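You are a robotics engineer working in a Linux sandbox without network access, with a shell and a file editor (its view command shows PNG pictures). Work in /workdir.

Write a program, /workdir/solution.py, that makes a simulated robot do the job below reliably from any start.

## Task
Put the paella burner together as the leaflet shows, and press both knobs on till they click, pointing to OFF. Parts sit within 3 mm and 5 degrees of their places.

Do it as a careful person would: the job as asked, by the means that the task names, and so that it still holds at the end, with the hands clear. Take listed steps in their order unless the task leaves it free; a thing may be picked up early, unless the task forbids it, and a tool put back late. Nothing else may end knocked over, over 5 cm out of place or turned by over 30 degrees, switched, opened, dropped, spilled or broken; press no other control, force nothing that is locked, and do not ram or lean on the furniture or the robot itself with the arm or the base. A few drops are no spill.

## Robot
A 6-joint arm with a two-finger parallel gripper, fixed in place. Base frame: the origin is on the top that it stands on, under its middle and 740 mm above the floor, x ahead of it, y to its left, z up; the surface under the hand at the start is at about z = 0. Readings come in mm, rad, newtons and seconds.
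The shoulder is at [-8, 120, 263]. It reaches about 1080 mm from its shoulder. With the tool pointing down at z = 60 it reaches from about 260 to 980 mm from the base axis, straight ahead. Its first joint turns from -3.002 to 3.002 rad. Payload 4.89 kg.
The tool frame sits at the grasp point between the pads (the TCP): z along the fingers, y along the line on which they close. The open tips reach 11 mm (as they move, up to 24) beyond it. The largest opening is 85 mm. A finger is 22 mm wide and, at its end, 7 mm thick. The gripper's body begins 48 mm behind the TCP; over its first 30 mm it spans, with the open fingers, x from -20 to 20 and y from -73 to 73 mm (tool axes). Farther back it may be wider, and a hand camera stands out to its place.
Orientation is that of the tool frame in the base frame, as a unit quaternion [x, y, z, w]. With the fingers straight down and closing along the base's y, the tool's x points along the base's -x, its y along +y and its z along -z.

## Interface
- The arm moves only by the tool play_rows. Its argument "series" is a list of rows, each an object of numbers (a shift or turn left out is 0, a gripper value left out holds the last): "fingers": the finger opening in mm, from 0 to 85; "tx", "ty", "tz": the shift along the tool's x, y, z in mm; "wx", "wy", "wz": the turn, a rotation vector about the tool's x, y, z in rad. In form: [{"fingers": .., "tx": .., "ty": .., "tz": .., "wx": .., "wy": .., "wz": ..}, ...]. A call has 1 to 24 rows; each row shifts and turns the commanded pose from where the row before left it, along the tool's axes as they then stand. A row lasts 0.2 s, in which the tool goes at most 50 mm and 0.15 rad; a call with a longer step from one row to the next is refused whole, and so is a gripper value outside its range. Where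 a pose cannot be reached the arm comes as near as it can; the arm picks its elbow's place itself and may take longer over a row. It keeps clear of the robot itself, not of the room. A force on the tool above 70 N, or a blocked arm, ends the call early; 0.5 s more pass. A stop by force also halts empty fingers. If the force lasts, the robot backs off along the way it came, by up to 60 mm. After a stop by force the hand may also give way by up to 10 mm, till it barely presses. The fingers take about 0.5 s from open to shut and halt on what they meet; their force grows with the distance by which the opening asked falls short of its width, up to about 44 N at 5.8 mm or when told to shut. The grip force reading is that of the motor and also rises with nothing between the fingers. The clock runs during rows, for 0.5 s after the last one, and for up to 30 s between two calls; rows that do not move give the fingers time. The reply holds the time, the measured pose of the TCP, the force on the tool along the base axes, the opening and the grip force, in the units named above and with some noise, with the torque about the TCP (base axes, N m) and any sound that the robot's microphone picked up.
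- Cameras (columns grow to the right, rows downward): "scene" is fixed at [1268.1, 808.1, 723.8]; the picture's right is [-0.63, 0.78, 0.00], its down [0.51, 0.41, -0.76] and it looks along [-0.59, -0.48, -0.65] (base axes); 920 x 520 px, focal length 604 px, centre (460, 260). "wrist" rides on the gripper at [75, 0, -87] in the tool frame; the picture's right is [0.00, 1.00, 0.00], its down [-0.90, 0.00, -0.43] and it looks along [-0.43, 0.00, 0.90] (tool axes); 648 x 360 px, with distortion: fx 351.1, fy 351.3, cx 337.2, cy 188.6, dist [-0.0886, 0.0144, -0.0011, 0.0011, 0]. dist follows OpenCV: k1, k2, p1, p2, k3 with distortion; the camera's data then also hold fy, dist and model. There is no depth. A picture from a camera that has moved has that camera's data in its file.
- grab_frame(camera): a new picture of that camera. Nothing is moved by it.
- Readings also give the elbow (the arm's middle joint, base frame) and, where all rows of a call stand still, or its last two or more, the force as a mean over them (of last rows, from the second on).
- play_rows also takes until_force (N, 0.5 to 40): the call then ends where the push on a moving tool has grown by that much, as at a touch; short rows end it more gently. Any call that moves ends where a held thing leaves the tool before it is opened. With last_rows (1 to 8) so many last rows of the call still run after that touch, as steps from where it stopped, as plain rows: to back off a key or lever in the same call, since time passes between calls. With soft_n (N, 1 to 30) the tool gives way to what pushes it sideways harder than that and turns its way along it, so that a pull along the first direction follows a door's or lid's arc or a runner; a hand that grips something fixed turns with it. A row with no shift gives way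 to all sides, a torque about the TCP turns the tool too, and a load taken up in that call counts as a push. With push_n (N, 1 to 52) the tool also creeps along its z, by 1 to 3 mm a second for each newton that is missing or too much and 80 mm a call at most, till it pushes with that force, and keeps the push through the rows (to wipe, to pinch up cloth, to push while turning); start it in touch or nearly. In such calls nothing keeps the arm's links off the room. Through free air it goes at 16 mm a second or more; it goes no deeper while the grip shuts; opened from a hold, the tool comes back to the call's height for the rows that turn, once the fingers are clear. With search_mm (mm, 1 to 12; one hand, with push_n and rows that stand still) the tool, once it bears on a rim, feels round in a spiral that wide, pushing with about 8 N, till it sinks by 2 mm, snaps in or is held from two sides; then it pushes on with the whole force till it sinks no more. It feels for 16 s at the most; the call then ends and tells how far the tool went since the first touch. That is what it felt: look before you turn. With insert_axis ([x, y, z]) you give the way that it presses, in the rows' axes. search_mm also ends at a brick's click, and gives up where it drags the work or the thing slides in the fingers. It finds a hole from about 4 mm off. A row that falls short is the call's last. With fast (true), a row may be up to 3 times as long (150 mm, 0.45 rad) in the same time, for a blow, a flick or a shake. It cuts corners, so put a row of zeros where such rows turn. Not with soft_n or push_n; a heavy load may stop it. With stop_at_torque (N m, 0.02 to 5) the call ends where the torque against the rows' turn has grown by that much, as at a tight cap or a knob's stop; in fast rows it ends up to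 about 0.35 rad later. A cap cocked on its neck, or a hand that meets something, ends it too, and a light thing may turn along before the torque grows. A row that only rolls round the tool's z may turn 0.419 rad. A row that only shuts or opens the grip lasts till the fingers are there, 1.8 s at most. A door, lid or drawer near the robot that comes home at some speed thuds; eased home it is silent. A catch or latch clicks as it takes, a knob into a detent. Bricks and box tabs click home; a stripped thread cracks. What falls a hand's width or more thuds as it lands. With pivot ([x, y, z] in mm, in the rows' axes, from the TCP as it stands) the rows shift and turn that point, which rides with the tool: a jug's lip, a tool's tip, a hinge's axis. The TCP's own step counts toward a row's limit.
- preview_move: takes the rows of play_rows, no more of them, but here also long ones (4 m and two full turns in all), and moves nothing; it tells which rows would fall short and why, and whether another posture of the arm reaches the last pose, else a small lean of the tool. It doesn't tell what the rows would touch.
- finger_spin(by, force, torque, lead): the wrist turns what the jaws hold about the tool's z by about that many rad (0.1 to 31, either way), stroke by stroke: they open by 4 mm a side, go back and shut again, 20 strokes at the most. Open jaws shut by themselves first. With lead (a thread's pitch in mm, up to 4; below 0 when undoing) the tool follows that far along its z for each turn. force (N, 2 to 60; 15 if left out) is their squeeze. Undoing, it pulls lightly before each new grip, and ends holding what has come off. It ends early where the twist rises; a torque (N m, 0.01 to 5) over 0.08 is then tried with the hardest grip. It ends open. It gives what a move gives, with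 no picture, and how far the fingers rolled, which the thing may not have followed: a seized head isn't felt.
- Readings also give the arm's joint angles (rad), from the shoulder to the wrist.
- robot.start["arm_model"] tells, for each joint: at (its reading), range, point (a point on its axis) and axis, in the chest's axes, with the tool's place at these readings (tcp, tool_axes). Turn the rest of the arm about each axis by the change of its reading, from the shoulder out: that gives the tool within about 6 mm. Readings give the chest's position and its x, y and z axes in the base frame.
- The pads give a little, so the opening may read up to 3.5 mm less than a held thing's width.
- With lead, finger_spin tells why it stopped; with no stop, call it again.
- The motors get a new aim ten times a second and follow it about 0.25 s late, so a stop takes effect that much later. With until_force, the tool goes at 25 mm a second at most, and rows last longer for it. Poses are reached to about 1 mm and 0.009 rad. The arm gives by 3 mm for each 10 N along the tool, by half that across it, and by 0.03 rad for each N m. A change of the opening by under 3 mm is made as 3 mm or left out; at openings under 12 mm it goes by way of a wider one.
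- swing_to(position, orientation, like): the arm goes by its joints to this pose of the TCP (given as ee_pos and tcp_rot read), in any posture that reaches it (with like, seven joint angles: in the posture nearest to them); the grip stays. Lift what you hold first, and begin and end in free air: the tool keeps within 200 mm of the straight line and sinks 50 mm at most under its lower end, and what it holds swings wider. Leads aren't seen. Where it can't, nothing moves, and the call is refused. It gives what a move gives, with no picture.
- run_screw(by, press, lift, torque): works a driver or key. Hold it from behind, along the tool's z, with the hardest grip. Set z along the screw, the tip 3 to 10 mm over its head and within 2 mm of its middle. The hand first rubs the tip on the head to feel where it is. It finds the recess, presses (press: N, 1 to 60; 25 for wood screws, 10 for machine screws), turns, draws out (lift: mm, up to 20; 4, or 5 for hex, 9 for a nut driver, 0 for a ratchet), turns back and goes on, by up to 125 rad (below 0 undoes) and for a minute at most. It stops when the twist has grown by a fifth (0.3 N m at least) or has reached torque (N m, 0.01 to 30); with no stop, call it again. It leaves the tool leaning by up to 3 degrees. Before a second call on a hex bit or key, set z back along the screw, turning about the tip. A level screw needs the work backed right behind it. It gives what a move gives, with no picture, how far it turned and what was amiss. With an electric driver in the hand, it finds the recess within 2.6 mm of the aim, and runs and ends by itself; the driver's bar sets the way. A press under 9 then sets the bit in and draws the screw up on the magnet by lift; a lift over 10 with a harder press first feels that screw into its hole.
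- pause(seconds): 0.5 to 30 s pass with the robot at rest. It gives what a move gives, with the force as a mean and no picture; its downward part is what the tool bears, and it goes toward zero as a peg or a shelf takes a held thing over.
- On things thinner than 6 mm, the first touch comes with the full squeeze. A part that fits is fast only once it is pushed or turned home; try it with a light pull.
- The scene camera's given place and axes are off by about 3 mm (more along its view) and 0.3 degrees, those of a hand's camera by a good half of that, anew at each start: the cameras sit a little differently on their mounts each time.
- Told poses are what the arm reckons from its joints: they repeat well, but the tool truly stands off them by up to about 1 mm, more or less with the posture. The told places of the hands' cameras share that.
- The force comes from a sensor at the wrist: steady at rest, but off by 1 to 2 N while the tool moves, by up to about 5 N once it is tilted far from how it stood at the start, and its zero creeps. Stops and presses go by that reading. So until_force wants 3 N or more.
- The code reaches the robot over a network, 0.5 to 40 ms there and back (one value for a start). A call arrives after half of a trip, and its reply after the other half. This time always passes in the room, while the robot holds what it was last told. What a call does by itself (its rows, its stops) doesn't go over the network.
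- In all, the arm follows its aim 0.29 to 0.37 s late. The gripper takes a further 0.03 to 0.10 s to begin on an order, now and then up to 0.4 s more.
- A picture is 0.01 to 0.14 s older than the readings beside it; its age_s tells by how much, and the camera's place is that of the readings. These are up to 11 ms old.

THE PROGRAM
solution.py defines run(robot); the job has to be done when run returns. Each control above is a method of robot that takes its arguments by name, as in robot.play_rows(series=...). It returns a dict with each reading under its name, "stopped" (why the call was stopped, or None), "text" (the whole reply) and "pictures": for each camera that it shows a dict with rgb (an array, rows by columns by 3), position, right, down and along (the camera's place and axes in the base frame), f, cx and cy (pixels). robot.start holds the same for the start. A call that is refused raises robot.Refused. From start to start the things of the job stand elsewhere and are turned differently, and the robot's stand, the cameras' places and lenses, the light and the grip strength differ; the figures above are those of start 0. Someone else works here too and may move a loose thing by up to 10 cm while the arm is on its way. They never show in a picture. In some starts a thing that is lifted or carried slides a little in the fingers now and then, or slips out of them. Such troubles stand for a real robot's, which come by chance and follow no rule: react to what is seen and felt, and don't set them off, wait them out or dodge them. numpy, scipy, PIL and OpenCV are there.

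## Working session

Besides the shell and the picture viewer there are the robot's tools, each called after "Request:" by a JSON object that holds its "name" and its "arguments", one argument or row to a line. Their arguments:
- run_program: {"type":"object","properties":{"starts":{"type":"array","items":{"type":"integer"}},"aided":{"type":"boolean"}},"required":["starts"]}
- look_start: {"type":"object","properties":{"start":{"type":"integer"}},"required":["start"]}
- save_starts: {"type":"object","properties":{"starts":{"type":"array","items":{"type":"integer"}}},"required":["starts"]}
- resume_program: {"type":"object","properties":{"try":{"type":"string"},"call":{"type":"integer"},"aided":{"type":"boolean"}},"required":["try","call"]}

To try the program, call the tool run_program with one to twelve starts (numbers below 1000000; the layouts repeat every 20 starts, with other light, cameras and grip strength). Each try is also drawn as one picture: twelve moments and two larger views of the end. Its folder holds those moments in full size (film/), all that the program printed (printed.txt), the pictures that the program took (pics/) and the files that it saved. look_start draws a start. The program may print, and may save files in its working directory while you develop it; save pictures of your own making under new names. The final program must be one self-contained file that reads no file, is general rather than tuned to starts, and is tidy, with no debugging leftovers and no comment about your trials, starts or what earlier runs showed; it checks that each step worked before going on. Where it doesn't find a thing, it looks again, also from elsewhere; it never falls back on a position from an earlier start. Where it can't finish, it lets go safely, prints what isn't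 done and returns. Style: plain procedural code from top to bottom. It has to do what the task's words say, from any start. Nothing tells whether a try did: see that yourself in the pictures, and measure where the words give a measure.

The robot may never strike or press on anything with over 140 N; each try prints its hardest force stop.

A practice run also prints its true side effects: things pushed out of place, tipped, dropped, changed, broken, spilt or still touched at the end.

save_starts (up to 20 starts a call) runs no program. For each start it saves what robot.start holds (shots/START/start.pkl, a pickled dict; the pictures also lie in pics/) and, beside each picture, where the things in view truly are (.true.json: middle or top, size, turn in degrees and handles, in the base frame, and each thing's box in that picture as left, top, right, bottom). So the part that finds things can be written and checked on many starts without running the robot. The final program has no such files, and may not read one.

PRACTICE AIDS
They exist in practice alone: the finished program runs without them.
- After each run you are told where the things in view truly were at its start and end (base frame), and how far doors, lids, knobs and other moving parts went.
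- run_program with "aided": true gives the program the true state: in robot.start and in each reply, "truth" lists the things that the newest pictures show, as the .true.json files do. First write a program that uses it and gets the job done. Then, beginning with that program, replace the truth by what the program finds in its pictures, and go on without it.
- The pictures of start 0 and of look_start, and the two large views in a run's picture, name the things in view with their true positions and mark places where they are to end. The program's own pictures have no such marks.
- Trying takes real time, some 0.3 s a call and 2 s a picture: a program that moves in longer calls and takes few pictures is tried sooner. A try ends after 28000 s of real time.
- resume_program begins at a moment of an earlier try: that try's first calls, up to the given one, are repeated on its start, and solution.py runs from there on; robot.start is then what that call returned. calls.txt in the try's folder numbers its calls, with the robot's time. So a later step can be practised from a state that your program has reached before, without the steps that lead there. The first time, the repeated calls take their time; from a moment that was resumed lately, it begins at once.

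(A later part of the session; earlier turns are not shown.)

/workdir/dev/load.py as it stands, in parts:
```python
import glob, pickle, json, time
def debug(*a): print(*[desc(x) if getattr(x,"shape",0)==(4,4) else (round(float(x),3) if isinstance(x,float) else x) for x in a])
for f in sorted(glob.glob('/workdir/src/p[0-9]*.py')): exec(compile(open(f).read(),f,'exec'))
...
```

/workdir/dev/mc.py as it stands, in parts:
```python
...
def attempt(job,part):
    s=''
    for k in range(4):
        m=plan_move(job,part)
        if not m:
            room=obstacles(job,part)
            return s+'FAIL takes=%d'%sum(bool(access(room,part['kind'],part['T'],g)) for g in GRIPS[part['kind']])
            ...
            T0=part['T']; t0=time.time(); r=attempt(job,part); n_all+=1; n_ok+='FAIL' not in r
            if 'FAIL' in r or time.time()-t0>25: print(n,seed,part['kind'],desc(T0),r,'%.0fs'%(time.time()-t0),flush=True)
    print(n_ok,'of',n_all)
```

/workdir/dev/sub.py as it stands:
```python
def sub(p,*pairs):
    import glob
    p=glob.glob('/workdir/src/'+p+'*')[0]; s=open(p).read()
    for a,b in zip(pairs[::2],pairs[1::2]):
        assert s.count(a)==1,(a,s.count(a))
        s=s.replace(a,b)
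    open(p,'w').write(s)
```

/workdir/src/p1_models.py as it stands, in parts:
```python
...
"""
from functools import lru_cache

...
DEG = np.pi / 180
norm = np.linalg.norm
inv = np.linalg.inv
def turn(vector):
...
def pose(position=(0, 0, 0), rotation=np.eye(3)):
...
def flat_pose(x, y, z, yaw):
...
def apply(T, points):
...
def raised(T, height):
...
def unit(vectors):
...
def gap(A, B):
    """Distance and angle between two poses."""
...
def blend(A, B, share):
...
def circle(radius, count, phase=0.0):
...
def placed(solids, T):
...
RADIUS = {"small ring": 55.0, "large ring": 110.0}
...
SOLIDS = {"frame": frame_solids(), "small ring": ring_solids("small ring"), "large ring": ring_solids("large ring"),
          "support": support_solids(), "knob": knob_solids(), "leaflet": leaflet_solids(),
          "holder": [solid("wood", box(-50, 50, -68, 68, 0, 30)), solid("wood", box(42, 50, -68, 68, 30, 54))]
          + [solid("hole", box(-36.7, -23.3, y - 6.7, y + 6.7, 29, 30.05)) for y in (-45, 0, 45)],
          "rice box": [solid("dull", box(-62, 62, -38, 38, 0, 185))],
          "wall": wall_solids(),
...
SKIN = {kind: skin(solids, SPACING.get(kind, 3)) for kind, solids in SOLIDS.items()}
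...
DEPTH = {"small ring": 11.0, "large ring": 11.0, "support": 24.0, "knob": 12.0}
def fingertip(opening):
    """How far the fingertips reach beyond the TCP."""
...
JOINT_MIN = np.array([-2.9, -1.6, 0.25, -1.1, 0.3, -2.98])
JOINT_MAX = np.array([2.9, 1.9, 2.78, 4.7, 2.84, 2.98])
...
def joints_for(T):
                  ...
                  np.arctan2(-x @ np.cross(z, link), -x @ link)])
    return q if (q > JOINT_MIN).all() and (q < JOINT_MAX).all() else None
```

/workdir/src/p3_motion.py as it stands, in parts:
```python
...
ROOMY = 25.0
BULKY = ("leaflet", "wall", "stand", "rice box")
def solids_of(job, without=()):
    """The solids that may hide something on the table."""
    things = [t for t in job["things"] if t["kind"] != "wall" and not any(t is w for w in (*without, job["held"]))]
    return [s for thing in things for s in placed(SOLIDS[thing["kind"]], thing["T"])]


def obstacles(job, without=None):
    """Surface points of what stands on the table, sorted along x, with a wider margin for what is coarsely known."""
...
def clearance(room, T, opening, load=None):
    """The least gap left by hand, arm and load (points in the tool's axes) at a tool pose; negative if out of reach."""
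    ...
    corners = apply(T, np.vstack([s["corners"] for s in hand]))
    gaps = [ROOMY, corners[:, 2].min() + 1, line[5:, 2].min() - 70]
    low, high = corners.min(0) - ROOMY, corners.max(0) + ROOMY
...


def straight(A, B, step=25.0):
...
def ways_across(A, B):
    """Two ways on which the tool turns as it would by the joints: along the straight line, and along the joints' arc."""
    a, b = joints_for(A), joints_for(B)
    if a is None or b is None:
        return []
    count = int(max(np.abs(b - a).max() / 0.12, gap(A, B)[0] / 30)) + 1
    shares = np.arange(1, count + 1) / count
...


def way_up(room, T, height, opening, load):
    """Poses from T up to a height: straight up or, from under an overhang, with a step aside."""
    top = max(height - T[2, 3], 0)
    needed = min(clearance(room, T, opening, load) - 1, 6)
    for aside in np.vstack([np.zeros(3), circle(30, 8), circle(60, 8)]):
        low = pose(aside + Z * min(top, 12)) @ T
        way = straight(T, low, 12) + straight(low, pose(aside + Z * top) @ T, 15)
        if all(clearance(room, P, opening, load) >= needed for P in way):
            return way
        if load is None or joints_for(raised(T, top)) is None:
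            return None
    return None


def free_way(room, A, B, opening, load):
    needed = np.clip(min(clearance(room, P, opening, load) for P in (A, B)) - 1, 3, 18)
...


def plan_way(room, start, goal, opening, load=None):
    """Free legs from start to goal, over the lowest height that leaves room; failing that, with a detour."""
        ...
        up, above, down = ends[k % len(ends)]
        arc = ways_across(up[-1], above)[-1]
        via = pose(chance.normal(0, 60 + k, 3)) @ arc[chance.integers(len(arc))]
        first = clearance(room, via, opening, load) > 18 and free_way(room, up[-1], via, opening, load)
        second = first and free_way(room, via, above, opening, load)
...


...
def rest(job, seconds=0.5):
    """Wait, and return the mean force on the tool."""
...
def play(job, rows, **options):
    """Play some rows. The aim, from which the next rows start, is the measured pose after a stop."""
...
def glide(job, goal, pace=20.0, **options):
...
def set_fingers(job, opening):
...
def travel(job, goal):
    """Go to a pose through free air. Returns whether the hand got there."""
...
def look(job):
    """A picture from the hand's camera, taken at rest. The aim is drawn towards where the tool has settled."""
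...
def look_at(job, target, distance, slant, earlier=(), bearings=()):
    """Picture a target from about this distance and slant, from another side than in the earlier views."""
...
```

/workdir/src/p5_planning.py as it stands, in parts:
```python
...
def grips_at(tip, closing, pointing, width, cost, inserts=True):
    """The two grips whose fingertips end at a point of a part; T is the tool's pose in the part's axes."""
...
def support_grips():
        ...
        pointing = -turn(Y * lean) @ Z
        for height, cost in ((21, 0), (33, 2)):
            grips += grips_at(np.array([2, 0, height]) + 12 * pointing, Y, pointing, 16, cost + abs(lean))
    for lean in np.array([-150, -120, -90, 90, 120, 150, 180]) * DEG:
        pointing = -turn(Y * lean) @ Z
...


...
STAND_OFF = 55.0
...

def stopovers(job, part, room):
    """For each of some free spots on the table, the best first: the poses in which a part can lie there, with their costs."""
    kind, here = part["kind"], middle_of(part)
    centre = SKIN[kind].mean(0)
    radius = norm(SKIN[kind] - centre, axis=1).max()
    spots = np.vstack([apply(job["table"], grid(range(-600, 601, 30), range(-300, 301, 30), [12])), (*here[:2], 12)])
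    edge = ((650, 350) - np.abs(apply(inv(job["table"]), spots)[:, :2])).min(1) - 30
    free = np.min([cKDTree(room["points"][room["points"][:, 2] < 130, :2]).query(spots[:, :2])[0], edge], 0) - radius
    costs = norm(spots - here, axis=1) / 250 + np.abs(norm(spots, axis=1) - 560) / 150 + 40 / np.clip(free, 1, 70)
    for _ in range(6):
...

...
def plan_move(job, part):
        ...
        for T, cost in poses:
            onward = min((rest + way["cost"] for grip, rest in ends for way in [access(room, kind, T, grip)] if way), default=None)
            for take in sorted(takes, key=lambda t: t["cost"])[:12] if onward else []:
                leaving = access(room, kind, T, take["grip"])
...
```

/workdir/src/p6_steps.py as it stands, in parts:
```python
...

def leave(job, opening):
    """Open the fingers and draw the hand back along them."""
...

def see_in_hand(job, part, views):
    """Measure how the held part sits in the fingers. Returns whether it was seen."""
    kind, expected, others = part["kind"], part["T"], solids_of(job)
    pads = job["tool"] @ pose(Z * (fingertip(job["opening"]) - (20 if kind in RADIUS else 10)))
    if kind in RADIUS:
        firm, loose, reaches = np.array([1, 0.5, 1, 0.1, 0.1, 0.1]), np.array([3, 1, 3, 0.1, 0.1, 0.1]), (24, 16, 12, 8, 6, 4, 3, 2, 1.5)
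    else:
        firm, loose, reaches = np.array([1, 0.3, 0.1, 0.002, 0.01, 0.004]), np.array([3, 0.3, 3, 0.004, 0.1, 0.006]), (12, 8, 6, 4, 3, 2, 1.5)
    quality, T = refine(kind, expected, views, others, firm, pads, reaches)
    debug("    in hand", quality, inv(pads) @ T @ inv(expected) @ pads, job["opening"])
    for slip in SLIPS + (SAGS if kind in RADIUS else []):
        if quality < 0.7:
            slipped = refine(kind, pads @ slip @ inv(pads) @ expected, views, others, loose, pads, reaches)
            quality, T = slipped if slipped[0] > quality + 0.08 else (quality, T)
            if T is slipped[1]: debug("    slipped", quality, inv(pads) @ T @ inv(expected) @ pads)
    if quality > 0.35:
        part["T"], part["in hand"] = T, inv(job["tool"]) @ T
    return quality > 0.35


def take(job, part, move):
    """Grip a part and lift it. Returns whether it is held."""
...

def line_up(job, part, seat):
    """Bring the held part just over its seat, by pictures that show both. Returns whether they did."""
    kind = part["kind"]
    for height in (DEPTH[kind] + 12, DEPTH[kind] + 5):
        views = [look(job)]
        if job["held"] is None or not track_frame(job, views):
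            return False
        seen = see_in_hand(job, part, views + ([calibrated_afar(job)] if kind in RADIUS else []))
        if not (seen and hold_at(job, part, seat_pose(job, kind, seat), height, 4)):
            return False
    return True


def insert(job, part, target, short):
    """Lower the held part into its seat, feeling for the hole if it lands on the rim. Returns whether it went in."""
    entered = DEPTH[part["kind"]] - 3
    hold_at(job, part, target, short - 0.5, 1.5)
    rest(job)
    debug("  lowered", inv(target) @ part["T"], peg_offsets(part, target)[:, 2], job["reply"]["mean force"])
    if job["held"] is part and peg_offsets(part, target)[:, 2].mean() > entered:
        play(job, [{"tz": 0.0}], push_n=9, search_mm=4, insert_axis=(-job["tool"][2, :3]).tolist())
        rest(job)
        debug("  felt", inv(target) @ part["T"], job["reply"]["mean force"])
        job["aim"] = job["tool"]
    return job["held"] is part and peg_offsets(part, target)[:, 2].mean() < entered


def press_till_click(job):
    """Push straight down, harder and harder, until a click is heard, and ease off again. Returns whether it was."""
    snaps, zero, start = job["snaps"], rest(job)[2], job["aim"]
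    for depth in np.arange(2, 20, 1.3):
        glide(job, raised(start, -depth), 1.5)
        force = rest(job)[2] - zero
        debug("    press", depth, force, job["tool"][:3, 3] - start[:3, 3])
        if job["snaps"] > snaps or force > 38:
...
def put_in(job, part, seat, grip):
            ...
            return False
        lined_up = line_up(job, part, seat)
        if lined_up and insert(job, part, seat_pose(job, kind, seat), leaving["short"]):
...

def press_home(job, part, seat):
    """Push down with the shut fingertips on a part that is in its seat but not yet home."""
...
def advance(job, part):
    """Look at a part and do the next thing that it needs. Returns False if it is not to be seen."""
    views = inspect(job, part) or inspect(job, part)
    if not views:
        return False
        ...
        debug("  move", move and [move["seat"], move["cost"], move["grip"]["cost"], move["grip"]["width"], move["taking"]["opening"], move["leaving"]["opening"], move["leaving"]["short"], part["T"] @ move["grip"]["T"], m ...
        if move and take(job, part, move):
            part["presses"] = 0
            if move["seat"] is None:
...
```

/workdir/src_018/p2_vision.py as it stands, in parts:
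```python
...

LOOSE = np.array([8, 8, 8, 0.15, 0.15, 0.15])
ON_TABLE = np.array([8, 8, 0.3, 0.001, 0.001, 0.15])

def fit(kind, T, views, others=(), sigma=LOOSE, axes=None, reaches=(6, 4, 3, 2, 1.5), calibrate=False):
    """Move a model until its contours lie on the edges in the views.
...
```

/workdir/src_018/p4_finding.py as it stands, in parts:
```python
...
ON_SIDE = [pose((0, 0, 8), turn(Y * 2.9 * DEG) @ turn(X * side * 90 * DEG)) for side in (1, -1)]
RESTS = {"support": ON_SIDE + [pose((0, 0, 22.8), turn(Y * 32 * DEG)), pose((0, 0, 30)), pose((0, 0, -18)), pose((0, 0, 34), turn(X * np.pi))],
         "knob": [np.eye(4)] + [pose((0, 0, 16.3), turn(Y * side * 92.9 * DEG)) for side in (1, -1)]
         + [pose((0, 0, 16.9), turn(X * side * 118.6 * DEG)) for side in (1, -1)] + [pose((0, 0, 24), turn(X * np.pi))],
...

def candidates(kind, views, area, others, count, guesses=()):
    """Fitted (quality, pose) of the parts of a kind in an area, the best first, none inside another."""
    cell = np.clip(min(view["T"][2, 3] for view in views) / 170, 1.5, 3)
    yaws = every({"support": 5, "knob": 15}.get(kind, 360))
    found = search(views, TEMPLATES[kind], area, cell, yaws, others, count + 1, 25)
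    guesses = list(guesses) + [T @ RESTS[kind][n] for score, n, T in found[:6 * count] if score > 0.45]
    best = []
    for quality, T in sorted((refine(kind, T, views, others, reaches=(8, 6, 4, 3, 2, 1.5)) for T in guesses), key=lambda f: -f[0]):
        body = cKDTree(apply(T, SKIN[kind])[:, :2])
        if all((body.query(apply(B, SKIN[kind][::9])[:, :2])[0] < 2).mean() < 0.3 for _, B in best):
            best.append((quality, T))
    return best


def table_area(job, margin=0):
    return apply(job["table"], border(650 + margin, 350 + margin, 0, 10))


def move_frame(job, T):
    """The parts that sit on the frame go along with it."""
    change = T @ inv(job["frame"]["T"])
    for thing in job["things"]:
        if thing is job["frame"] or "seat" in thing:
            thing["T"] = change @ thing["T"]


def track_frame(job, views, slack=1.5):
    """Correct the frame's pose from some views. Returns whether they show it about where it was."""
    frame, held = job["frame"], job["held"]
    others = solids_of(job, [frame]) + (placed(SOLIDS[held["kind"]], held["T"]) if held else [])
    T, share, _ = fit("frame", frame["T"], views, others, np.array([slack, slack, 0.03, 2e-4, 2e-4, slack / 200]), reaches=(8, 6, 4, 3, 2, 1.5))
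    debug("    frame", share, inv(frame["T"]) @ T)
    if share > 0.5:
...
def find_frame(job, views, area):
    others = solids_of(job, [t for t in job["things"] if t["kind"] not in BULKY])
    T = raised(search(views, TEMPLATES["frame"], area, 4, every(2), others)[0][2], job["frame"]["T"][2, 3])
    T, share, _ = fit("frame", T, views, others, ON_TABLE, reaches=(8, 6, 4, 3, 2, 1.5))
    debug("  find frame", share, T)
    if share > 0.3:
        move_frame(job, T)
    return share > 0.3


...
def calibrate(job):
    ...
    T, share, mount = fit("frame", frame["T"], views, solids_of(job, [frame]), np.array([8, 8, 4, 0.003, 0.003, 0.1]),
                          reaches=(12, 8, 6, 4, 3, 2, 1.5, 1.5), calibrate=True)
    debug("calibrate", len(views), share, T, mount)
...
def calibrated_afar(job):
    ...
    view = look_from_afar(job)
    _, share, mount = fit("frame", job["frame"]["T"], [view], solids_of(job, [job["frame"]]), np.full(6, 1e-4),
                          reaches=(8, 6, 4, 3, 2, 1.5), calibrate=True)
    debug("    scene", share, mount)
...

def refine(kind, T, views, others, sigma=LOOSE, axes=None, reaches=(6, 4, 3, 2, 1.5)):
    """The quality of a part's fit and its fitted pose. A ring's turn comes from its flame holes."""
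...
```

View /workdir/runs/019_start7/film.png

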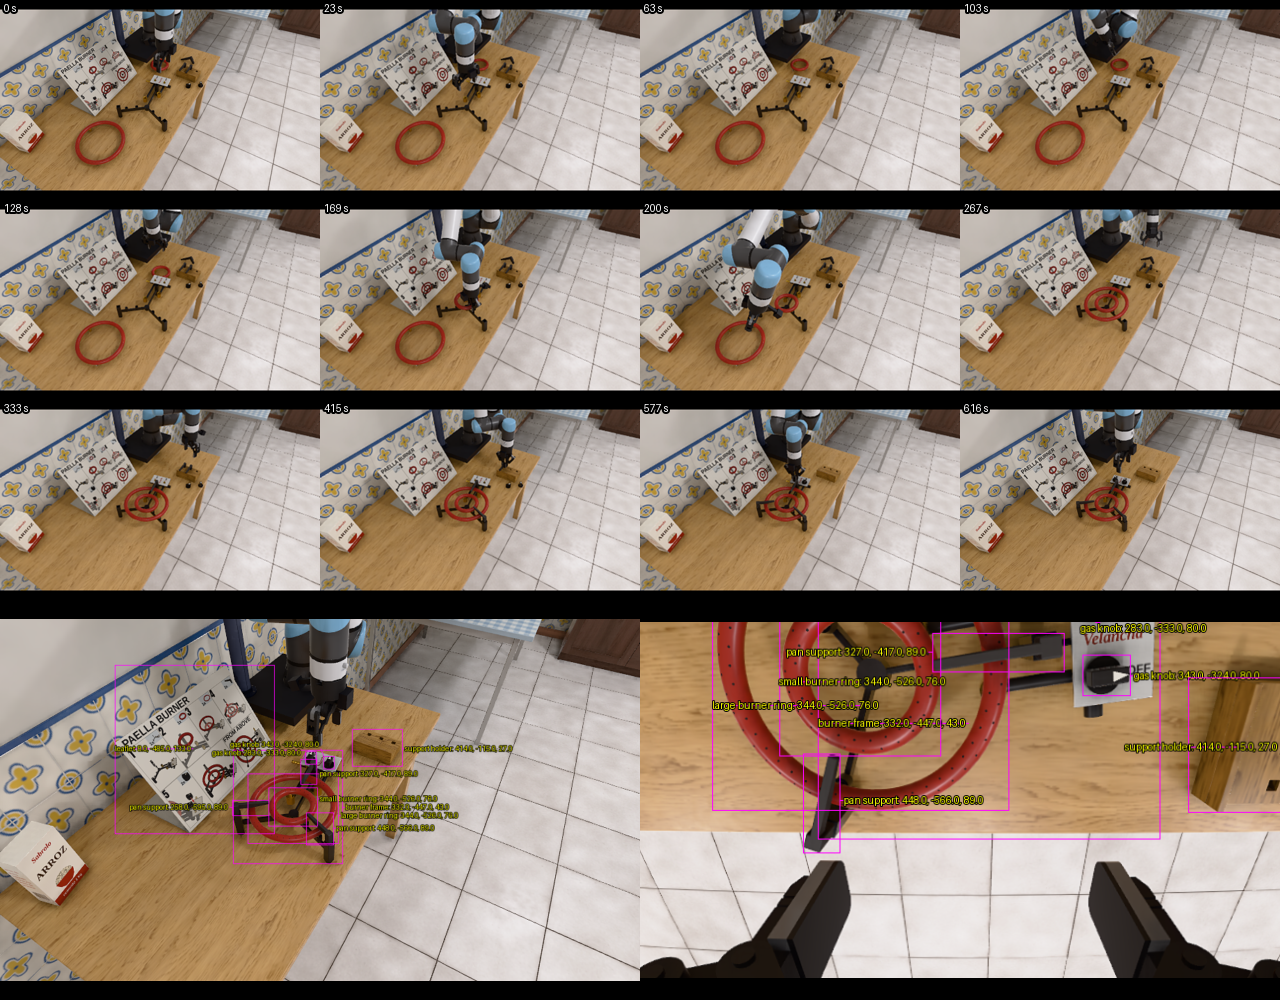

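```bash
cd /workdir && python - <<'EOF'
exec(open('dev/sub.py').read())
def between(p,a,b,new):
    import glob
    p=glob.glob('/workdir/src/'+p+'*')[0]; s=open(p).read(); i=s.index(a); j=s.index(b,i+1); open(p,'w').write(s[:i]+new+s[j:])
sub('p1','return q if (q > JOINT_MIN).all() and (q < JOINT_MAX).all() else None','return q if (q > JOINT_MIN - 0.06).all() and (q < JOINT_MAX + 0.06).all() else None')
sub('p3','not any(t is w for w in (*without, job["held"]))','not any(t is w for w in without)',
'gaps = [ROOMY, corners[:, 2].min() + 1, line[5:, 2].min() - 70]','gaps = [ROOMY, corners[:, 2].min() + 1, line[5:, 2].min() - 70, 400 * np.r_[q - JOINT_MIN, JOINT_MAX - q].min()]',
'''        arc = ways_across(up[-1], above)[-1]
        via = pose(chance.normal(0, 60 + k, 3)) @ arc[chance.integers(len(arc))]
        first = clearance(room, via, opening, load) > 18 and''','''        arc = ways_across(up[-1], above)[-1]
        via = pose(chance.normal(0, 60 + k, 3)) @ arc[chance.integers(len(arc))]
        first = via[2, 3] < 520 and clearance(room, via, opening, load) > 18 and''',
'''    if a is None or b is None:
        return []
''','')
between('p3','def way_up(','def free_way(','''def way_up(room, T, height, opening, load):
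    """Poses from T up to a height: straight up or, where that is barred, with a step aside first."""
    needed = np.clip(clearance(room, T, opening, load) - 1, -15, 6)
    for aside in np.vstack([np.zeros(3)] + [circle(reach, 8) for reach in (30, 60, 110)]):
        low, high = pose(aside) @ T, pose(aside + Z * max(height - T[2, 3], 0)) @ T
        if clearance(room, high, opening, load) > 4:
            way = straight(T, low, 12) + straight(low, high, 15)
            if all(clearance(room, P, opening, load) >= needed for P in way):
                return way
    return None


''')
sub('p4','pose((0, 0, -18)), pose((0, 0, 34), turn(X * np.pi))],','pose((0, 0, -18)),\n                               pose((0, 0, 34), turn(X * np.pi)), pose((0, 0, 8), turn(-Y * 90 * DEG))],',
'''    frame, held = job["frame"], job["held"]
    others = solids_of(job, [frame]) + (placed(SOLIDS[held["kind"]], held["T"]) if held else [])
    T, share, _ = fit("frame", frame["T"], views, others, np.array([slack, slack, 0.03, 2e-4, 2e-4, slack / 200]), reaches=(8, 6, 4, 3, 2, 1.5))
''','''    frame, sigma = job["frame"], np.array([slack, slack, 0.03, 2e-4, 2e-4, slack / 200])
    T, share, _ = fit("frame", frame["T"], views, solids_of(job, [frame]), sigma)
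''',
'''    others = solids_of(job, [t for t in job["things"] if t["kind"] not in BULKY])
    T = raised(search(views, TEMPLATES["frame"], area, 4, every(2), others)[0][2], job["frame"]["T"][2, 3])
    T, share, _ = fit("frame", T, views, others, ON_TABLE, reaches=(8, 6, 4, 3, 2, 1.5))
    debug("  find frame", share, T)
    if share > 0.3:
        move_frame(job, T)
    return share > 0.3
''','''    others = solids_of(job, [t for t in job["things"] if t["kind"] not in BULKY and t is not job["held"]])
    found = raised(search(views, TEMPLATES["frame"], area, 4, every(2), others)[0][2], job["frame"]["T"][2, 3])
    guesses = [job["frame"]["T"]] + [found @ flat_pose(0, 0, 0, yaw) for yaw in every(120)]
    T, share, _ = max((fit("frame", guess, views, others, ON_TABLE) for guess in guesses), key=lambda f: f[1])
    debug("  find frame", share, T)
    if share > 0.42:
        move_frame(job, T)
    return share > 0.42
''',
'''np.full(6, 1e-4),
                          reaches=(8, 6, 4, 3, 2, 1.5), calibrate=True)''','''np.full(6, 1e-4), calibrate=True)''',
'axes=None, reaches=(6, 4, 3, 2, 1.5)):','axes=None, reaches=REACHES):',
'reaches=(12, 8, 6, 4, 3, 2, 1.5, 1.5), calibrate=True)','reaches=(12, *REACHES, 1.5), calibrate=True)')
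sub('p2','axes=None, reaches=(6, 4, 3, 2, 1.5), calibrate=False):','axes=None, reaches=REACHES, calibrate=False):',
'LOOSE = np.array','REACHES = (8, 6, 4, 3, 2, 1.5)\nLOOSE = np.array')
between('p4','def candidates(','def table_area(','''def candidates(kind, views, area, others, count, guesses=()):
    """Fitted (quality, pose) of the parts of a kind in an area, the best first, none inside another."""
    cell = np.clip(min(view["T"][2, 3] for view in views) / 170, 1.5, 3)
    yaws = every({"support": 5, "knob": 15}.get(kind, 360))
    found = search(views, TEMPLATES[kind], area, cell, yaws, others, count + 1, 25)
    guesses = list(guesses) + [T @ RESTS[kind][n] for score, n, T in found[:7 * count] if score > 0.45]
    best = []
    for quality, T in sorted((refine(kind, T, views, others) for T in guesses), key=lambda f: -f[0]):
        body = cKDTree(apply(T, SKIN[kind])[:, :2])
        if all((body.query(apply(B, SKIN[kind][::9])[:, :2])[0] < 2).mean() < 0.3 for _, B in best):
            best.append((quality, T))
    return best


def tumbled(kind, views, area, others):
    """Quality and pose of the best fit of a part that lies at any slant and height, as after a fall onto something."""
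    if kind == "support":
        template, turns = support_template, [turn(Y * pitch * DEG) @ turn(X * roll) for pitch in range(-60, 61, 20) for roll in every(45)]
    elif kind == "knob":
        template, turns = knob_template, [turn(Y * tilt * DEG) @ turn(Z * spin) for tilt in range(0, 181, 30) for spin in every(45)]
    else:
        template, turns = partial(ring_template, kind), [turn(Y * tilt * DEG) for tilt in range(0, 41, 8)]
    rests = [pose(Z * (height - (SKIN[kind] @ R[2]).min()), R) for R in turns for height in range(0, 97, 16)]
    masks = others if kind in RADIUS else [s for s in others if s["paint"] not in ("red", "white")]
    found = search(views, [template(T) for T in rests], area, 3, every(10 if kind == "support" else 20), masks)
    return max((refine(kind, T @ rests[n], views, others, reaches=(12, *REACHES)) for _, n, T in found[:40]), key=lambda f: f[0])


''')
sub('p1','import lru_cache','import lru_cache, partial')
s=open('src/p4_finding.py').read()
s+='''

def find_fallen(job, part):
    """Search from three sides for a part that is not in any of its usual poses. Returns whether it was found."""
    target, views = np.r_[middle_of(part)[:2], 40], []
    for slant in (10, 32, 32):
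        views += look_at(job, target, 400 if part["kind"] in RADIUS else 300, slant * DEG, views)
    if len(views) < 2:
        return False
    track_frame(job, views)
    quality, T = tumbled(part["kind"], views, around(target, 150), solids_of(job, [part]))
    debug("  fallen", quality, T)
    if quality > 0.45:
        part["T"] = T
    return quality > 0.45
'''
open('src/p4_finding.py','w').write(s)

sub('p5','''        for height, cost in ((21, 0), (33, 2)):
            grips += grips_at(np.array([2, 0, height]) + 12 * pointing, Y, pointing, 16, cost + abs(lean))
''','''        for x, z, cost in [(2, 21, 0), (2, 33, 2)] + [(11, 24, 2)] * int(lean > 20 * DEG):
            grips += grips_at(np.array([x, 0, z]) + 12 * pointing, Y, pointing, 16, cost + abs(lean))
''',
'''    centre = SKIN[kind].mean(0)
    radius = norm(SKIN[kind] - centre, axis=1).max()
    spots = np.vstack([apply(job["table"], grid(range(-600, 601, 30), range(-300, 301, 30), [12])), (*here[:2], 12)])
    edge = ((650, 350) - np.abs(apply(inv(job["table"]), spots)[:, :2])).min(1) - 30
    free = np.min([cKDTree(room["points"][room["points"][:, 2] < 130, :2]).query(spots[:, :2])[0], edge], 0) - radius
''','''    centre = SKIN[kind].mean(0)
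    spots = np.vstack([apply(job["table"], grid(range(-600, 601, 30), range(-300, 301, 30), [12])), (*here[:2], 12)])
    free = room_around(job, room, spots) - norm(SKIN[kind] - centre, axis=1).max()
''',
'def stopovers(','''def room_around(job, room, spots):
    """How far some spots on the table are from the things on it and from its edge."""
    edge = ((650, 350) - np.abs(apply(inv(job["table"]), spots)[:, :2])).min(1) - 30
    return np.minimum(cKDTree(room["points"][room["points"][:, 2] < 130, :2]).query(spots[:, :2])[0], edge)


def stopovers(''',
'''            onward = min((rest + way["cost"] for grip, rest in ends for way in [access(room, kind, T, grip)] if way), default=None)
''','''            righted = 30 if T[2, 2] > part["T"][2, 2] + 0.3 else None
            onward = min((rest + way["cost"] for grip, rest in ends for way in [access(room, kind, T, grip)] if way), default=righted)
''')
s=open('src/p5_planning.py').read()
s+='''

def plan_push(job, part):
    """Tool poses from and to which the shut fingers push a part to a roomier place, or None."""
    kind, room, whole, centre = part["kind"], obstacles(job, part), obstacles(job), middle_of(part)
    body, shifts = apply(part["T"], SKIN[kind][::3]), []
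    for direction in circle(1, 16):
        gaps = [min(room[key].query(body + d * direction)[0].min() for key in ("fine", "bulky")) for d in range(0, 101, 10)]
        shifts += [10 * k * direction for k in (4, 7, 10) if min(gaps[:k + 1]) > min(gaps[0] - 1.5, 4)]
    spots = centre + np.reshape(shifts, (-1, 3))
    free = room_around(job, room, spots)
    costs = np.abs(norm(spots[:, :2], axis=1) - 560) / 5 - np.minimum(free, RADIUS.get(kind, 30) + 80)
    leans = [np.eye(3)] + [turn(axis * lean * DEG) for lean in (25, 45) for axis in circle(1, 8)]
    for k in [k for k in costs.argsort() if free[k] > 15][:14]:
        direction, offsets = unit(shifts[k]), body - centre
        lane = np.abs(offsets @ np.cross(Z, direction)) < 18
        behind = 30 - RADIUS[kind] if kind in RADIUS else 17 - (offsets[lane] @ direction).min(initial=0)
        for R in [lean @ turn(Z * yaw) @ turn(Y * np.pi) for lean in leans for yaw in every(45)]:
            height = max(centre[2] - 15, body[:, 2].min() + 3 + 11 * norm(R[:2, 2]))
            start = pose((*(centre - behind * direction)[:2], height), R) @ pose(-Z * fingertip(0))
            end = pose(shifts[k]) @ start
            if (all(clearance(whole, start @ pose(-Z * back), 0) > 1.5 + back / 12 for back in (0, 14, 32, STAND_OFF))
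                    and all(clearance(room, P, 0) > 2 for P in straight(start, end, 10) + straight(end, end @ pose(-Z * STAND_OFF)))
                    and plan_way(whole, job["aim"], start @ pose(-Z * STAND_OFF), 0)):
                return start, end
    return None
'''
open('src/p5_planning.py','w').write(s)

between('p6','SLIPS = ','def leave(','''# How a held part may have moved, as (penalty, guesses, leeway), in axes at the pads with y along the closing and z down.
SLIDES = [pose(Z * depth) for depth in (0, 5, 10, 15)]
SHIFTS = [pose(X * 5), pose(-X * 5)] + [pose(rotation=turn(Y * angle * DEG)) for angle in (10, -10, 22, -22)]
SAGS = [pose(rotation=turn(axis * angle * DEG)) for axis, angle in ((X, 8), (X, -8), (X, 18), (X, -18), (Z, 6), (Z, -6))]
SMALL_PART_SLIPS = [(0, SLIDES[:1], (1, 0.3, 0.1, 0.002, 0.01, 0.004)), (0.06, SLIDES, (0.1, 0.3, 4, 0.002, 0.01, 0.004)),
                    (0.22, SLIDES + SHIFTS, (3, 0.3, 3, 0.004, 0.1, 0.006))]
RING_SLIPS = [(0, SLIDES[:1], (1, 0.5, 1, 0.1, 0.1, 0.1)), (0.08, SLIDES + SHIFTS + SAGS, (3, 1, 3, 0.1, 0.1, 0.1))]


''')
between('p6','def see_in_hand(','def take(','''def see_in_hand(job, part, views):
    """Measure how the held part sits in the fingers. Returns whether it was seen."""
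    kind, tool, others = part["kind"], job["tool"], solids_of(job, [part])
    pads = tool @ pose(Z * (fingertip(job["opening"]) - (20 if kind in RADIUS else 10)), turn(Y * np.arctan2(-tool[2, 0], -tool[2, 2])))
    slips, reaches = (RING_SLIPS, (24, 16, 12, *REACHES)) if kind in RADIUS else (SMALL_PART_SLIPS, (12, *REACHES))
    dump("hand", job, part=part, views=views)  # debug
    score, quality, T = -1, 0, part["T"]
    for penalty, guesses, leeway in slips:
        for guess in guesses:
            if score < 0.82 - penalty:
                found = refine(kind, pads @ guess @ inv(pads) @ part["T"], views, others, np.array(leeway), pads, reaches)
                if found[0] - penalty > score:
                    score, (quality, T) = found[0] - penalty, found
                    debug("    slipped" if penalty else "    in hand", quality, penalty, inv(pads) @ T @ inv(part["T"]) @ pads, job["opening"])
    if quality > 0.35:
        part["T"], part["in hand"] = T, inv(tool) @ T
    return quality > 0.35


''')
between('p6','def line_up(','def press_till_click(','''def line_up(job, part, seat):
    """Bring the held part just over its seat, by pictures that show both. Returns what went wrong, if anything."""
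    kind = part["kind"]
    for height in (DEPTH[kind] + 12, DEPTH[kind] + 5):
        views = [look(job)]
        if job["held"] is part and not track_frame(job, views):
            return "frame"
        if job["held"] is None or not see_in_hand(job, part, views + ([calibrated_afar(job)] if kind in RADIUS else [])):
            return "part"
        if not hold_at(job, part, seat_pose(job, kind, seat), height, 4):
            return "way"
    return None


def insert(job, part, seat, short):
    """Lower the held part into its seat, feeling for the hole if it stops early. Returns whether it went in."""
    kind, target = part["kind"], seat_pose(job, part["kind"], seat)
    entered = {"knob": 6, "support": 19}.get(kind, 8)
    hold_at(job, part, target, short - 0.5, 1.5)
    rest(job)
    debug("  lowered", inv(target) @ part["T"], peg_offsets(part, target)[:, 2], job["reply"]["mean force"])
    if job["held"] is part and peg_offsets(part, target)[:, 2].mean() > (entered if kind in RADIUS else short + 4):
        play(job, [{"tz": 0.0}], push_n=9, search_mm=4, insert_axis=(-job["tool"][2, :3]).tolist())
        rest(job)
        debug("  felt", inv(target) @ part["T"], job["reply"]["mean force"])
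        job["aim"] = job["tool"]
    if job["held"] is None or peg_offsets(part, target)[:, 2].mean() > entered:
        return False
    if kind == "knob" and press_till_click(job):
        job["clicked"].add(seat)
    return kind != "knob" or seat in job["clicked"] or peg_offsets(part, target)[0, 2] < 3


''')
between('p6','        lined_up = line_up(job, part, seat)','def press_home(','''        trouble = line_up(job, part, seat)
        if not trouble and insert(job, part, seat, leaving["short"]):
            leave(job, leaving["opening"])
            return True
        glide(job, raised(job["aim"], DEPTH[kind] + 15), 4)
        if trouble == "part" or (trouble == "frame" and not measure_frame(job)) or job["held"] is None:
            return False
    return False


def push_clear(job, part):
    """Push a part that the hand cannot take where it lies a little way along the table."""
    way = plan_push(job, part)
    debug("  push", way)
    if way:
        start, end = way
        set_fingers(job, 0)
        if travel(job, start @ pose(-Z * STAND_OFF)):
            if glide(job, start, 5, until_force=8):
                glide(job, end, 5, until_force=12)
                part["T"] = job["aim"] @ inv(start) @ part["T"]
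                glide(job, blend(job["aim"], start, 5 / max(gap(job["aim"], start)[0], 5)), 5)
            glide(job, job["aim"] @ pose(-Z * STAND_OFF), 10)


''')
sub('p6','''    views = inspect(job, part) or inspect(job, part)
''','''    views = inspect(job, part) or inspect(job, part) or (find_fallen(job, part) and inspect(job, part))
''',
'''        if move and take(job, part, move):
''','''        if move is None: dump("none", job, part=part)  # debug
        if move is None:
            push_clear(job, part)
        elif take(job, part, move):
''')
EOF
cat > dev/dbg.py <<'EOF'


def debug(*a):
    def show(x):
        if getattr(x, "shape", 0) == (4, 4):
            return "(%.1f %.1f %.1f|%.1f %.1f %.1f)" % (*x[:3, 3], *Rotation.from_matrix(x[:3, :3]).as_euler("ZYX", degrees=True)[::-1])
        if isinstance(x, (float, np.floating)):
            return "%.3g" % x if abs(x) < 100 else "%.0f" % x
        if isinstance(x, (list, tuple, np.ndarray)):
            return "[" + " ".join(map(show, x)) + "]"
        return str(x)
    line = " ".join(map(show, a))
    with open("log.txt", "a") as f:
        f.write(line + "\n")


import pickle, time
_shots = [0]
_make_view = make_view


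def make_view(picture, hidden_by=()):
    view = _make_view(picture, hidden_by)
    view["shot"] = _shots[0]
    _shots[0] += 1
    return view


def dump(name, job, part=None, views=()):
    keep = {k: v for k, v in job.items() if k not in ("robot", "reply", "failed grips")}
    with open("dump.pkl", "ab") as f:
        pickle.dump((name, keep, {"part": part, "views": [{k: v for k, v in view.items() if k not in ("rgb", "maps")} for view in views]}), f)
EOF
sed -i 's/^def debug(\*a): print/def dump(*a,**k): pass\ndef debug(*a): print/' dev/load.py
python - <<'EOF'
s=open('/workdir/dev/mc.py').read()
s=s.replace("for k in range(4):","for k in range(6):").replace("""        if not m:
""","""        if not m and (w:=plan_push(job,part)):
            part['T']=w[1]@inv(w[0])@part['T']; s+='P>'; continue
        if not m:
""").replace("if 'FAIL' in r or time.time()-t0>25","if 'FAIL' in r or 'P' in r or time.time()-t0>40")
open('/workdir/dev/mc.py','w').write(s)
EOF
./mk.sh; export OMP_NUM_THREADS=1 OPENBLAS_NUM_THREADS=1; (timeout 570 python dev/mc.py 0 0 6 > /tmp/o1 2>&1 & timeout 570 python dev/mc.py 1 0 3 > /tmp/o2 2>&1; wait); cat /tmp/o1 /tmp/o2
```

```text
4 2 support (102.7,217.7,8.0) ypr [56.2  2.9 90. ] P>13>1 11s
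19 2 knob (360.7,202.2,0.0) ypr [-148.3    0.     0. ] P>2 1s
4 3 support (119.0,210.0,8.0) ypr [59.3  2.9 90. ] P>12>1 11s
16 4 small ring (145.1,-116.9,0.0) ypr [91.1  0.   0. ] FAIL takes=2 32s
11 5 knob (306.4,406.4,0.0) ypr [-47.1   0.    0. ] P>P>P>P>P>P>FAIL loop 2s
117 of 119
4 0 knob (695.9,393.1,16.3) ypr [  39.1   87.1 -180. ] P>P>P>P>P>P>FAIL loop 32s
7 0 knob (467.4,-271.8,24.0) ypr [-45.7   0.  180. ] P>P>P>P>P>P>FAIL loop 56s
9 0 knob (353.8,366.8,24.0) ypr [-30.6   0.  180. ] P>P>P>P>P>P>FAIL loop 61s
13 0 knob (105.8,270.3,16.9) ypr [-19.4   0.  118.6] P>P>P>P>P>P>FAIL loop 63s
15 0 knob (495.2,-346.6,24.0) ypr [ 52.6   0.  180. ] P>40>14>5 22s
16 0 support (319.8,32.7,8.0) ypr [-45.3   2.9  90. ] P>P>P>P>P>P>FAIL loop 66s
17 0 knob (504.0,395.1,24.0) ypr [138.8   0.  180. ] P>39>10>4 13s
1 1 knob (318.2,333.3,16.9) ypr [ -28.     0.  -118.6] P>P>P>P>P>P>FAIL loop 52s
10 1 knob (291.4,205.9,24.0) ypr [-44.7   0.  180. ] 41>P>P>P>P>P>FAIL loop 25s
15 1 knob (433.2,-406.3,16.9) ypr [ 42.4  -0.  118.6] P>P>P>P>P>P>FAIL loop 62s
```

```bash
cd /workdir && ls && wc -l src/*.py solution.py
```

```text
__pycache__
dev
mk.sh
pics
runs
shots
solution.py
src
src_018
start0
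   256 src/p1_models.py
   254 src/p2_vision.py
   245 src/p3_motion.py
   364 src/p4_finding.py
   184 src/p5_planning.py
   284 src/p6_steps.py
  1631 solution.py
  3218 total
```

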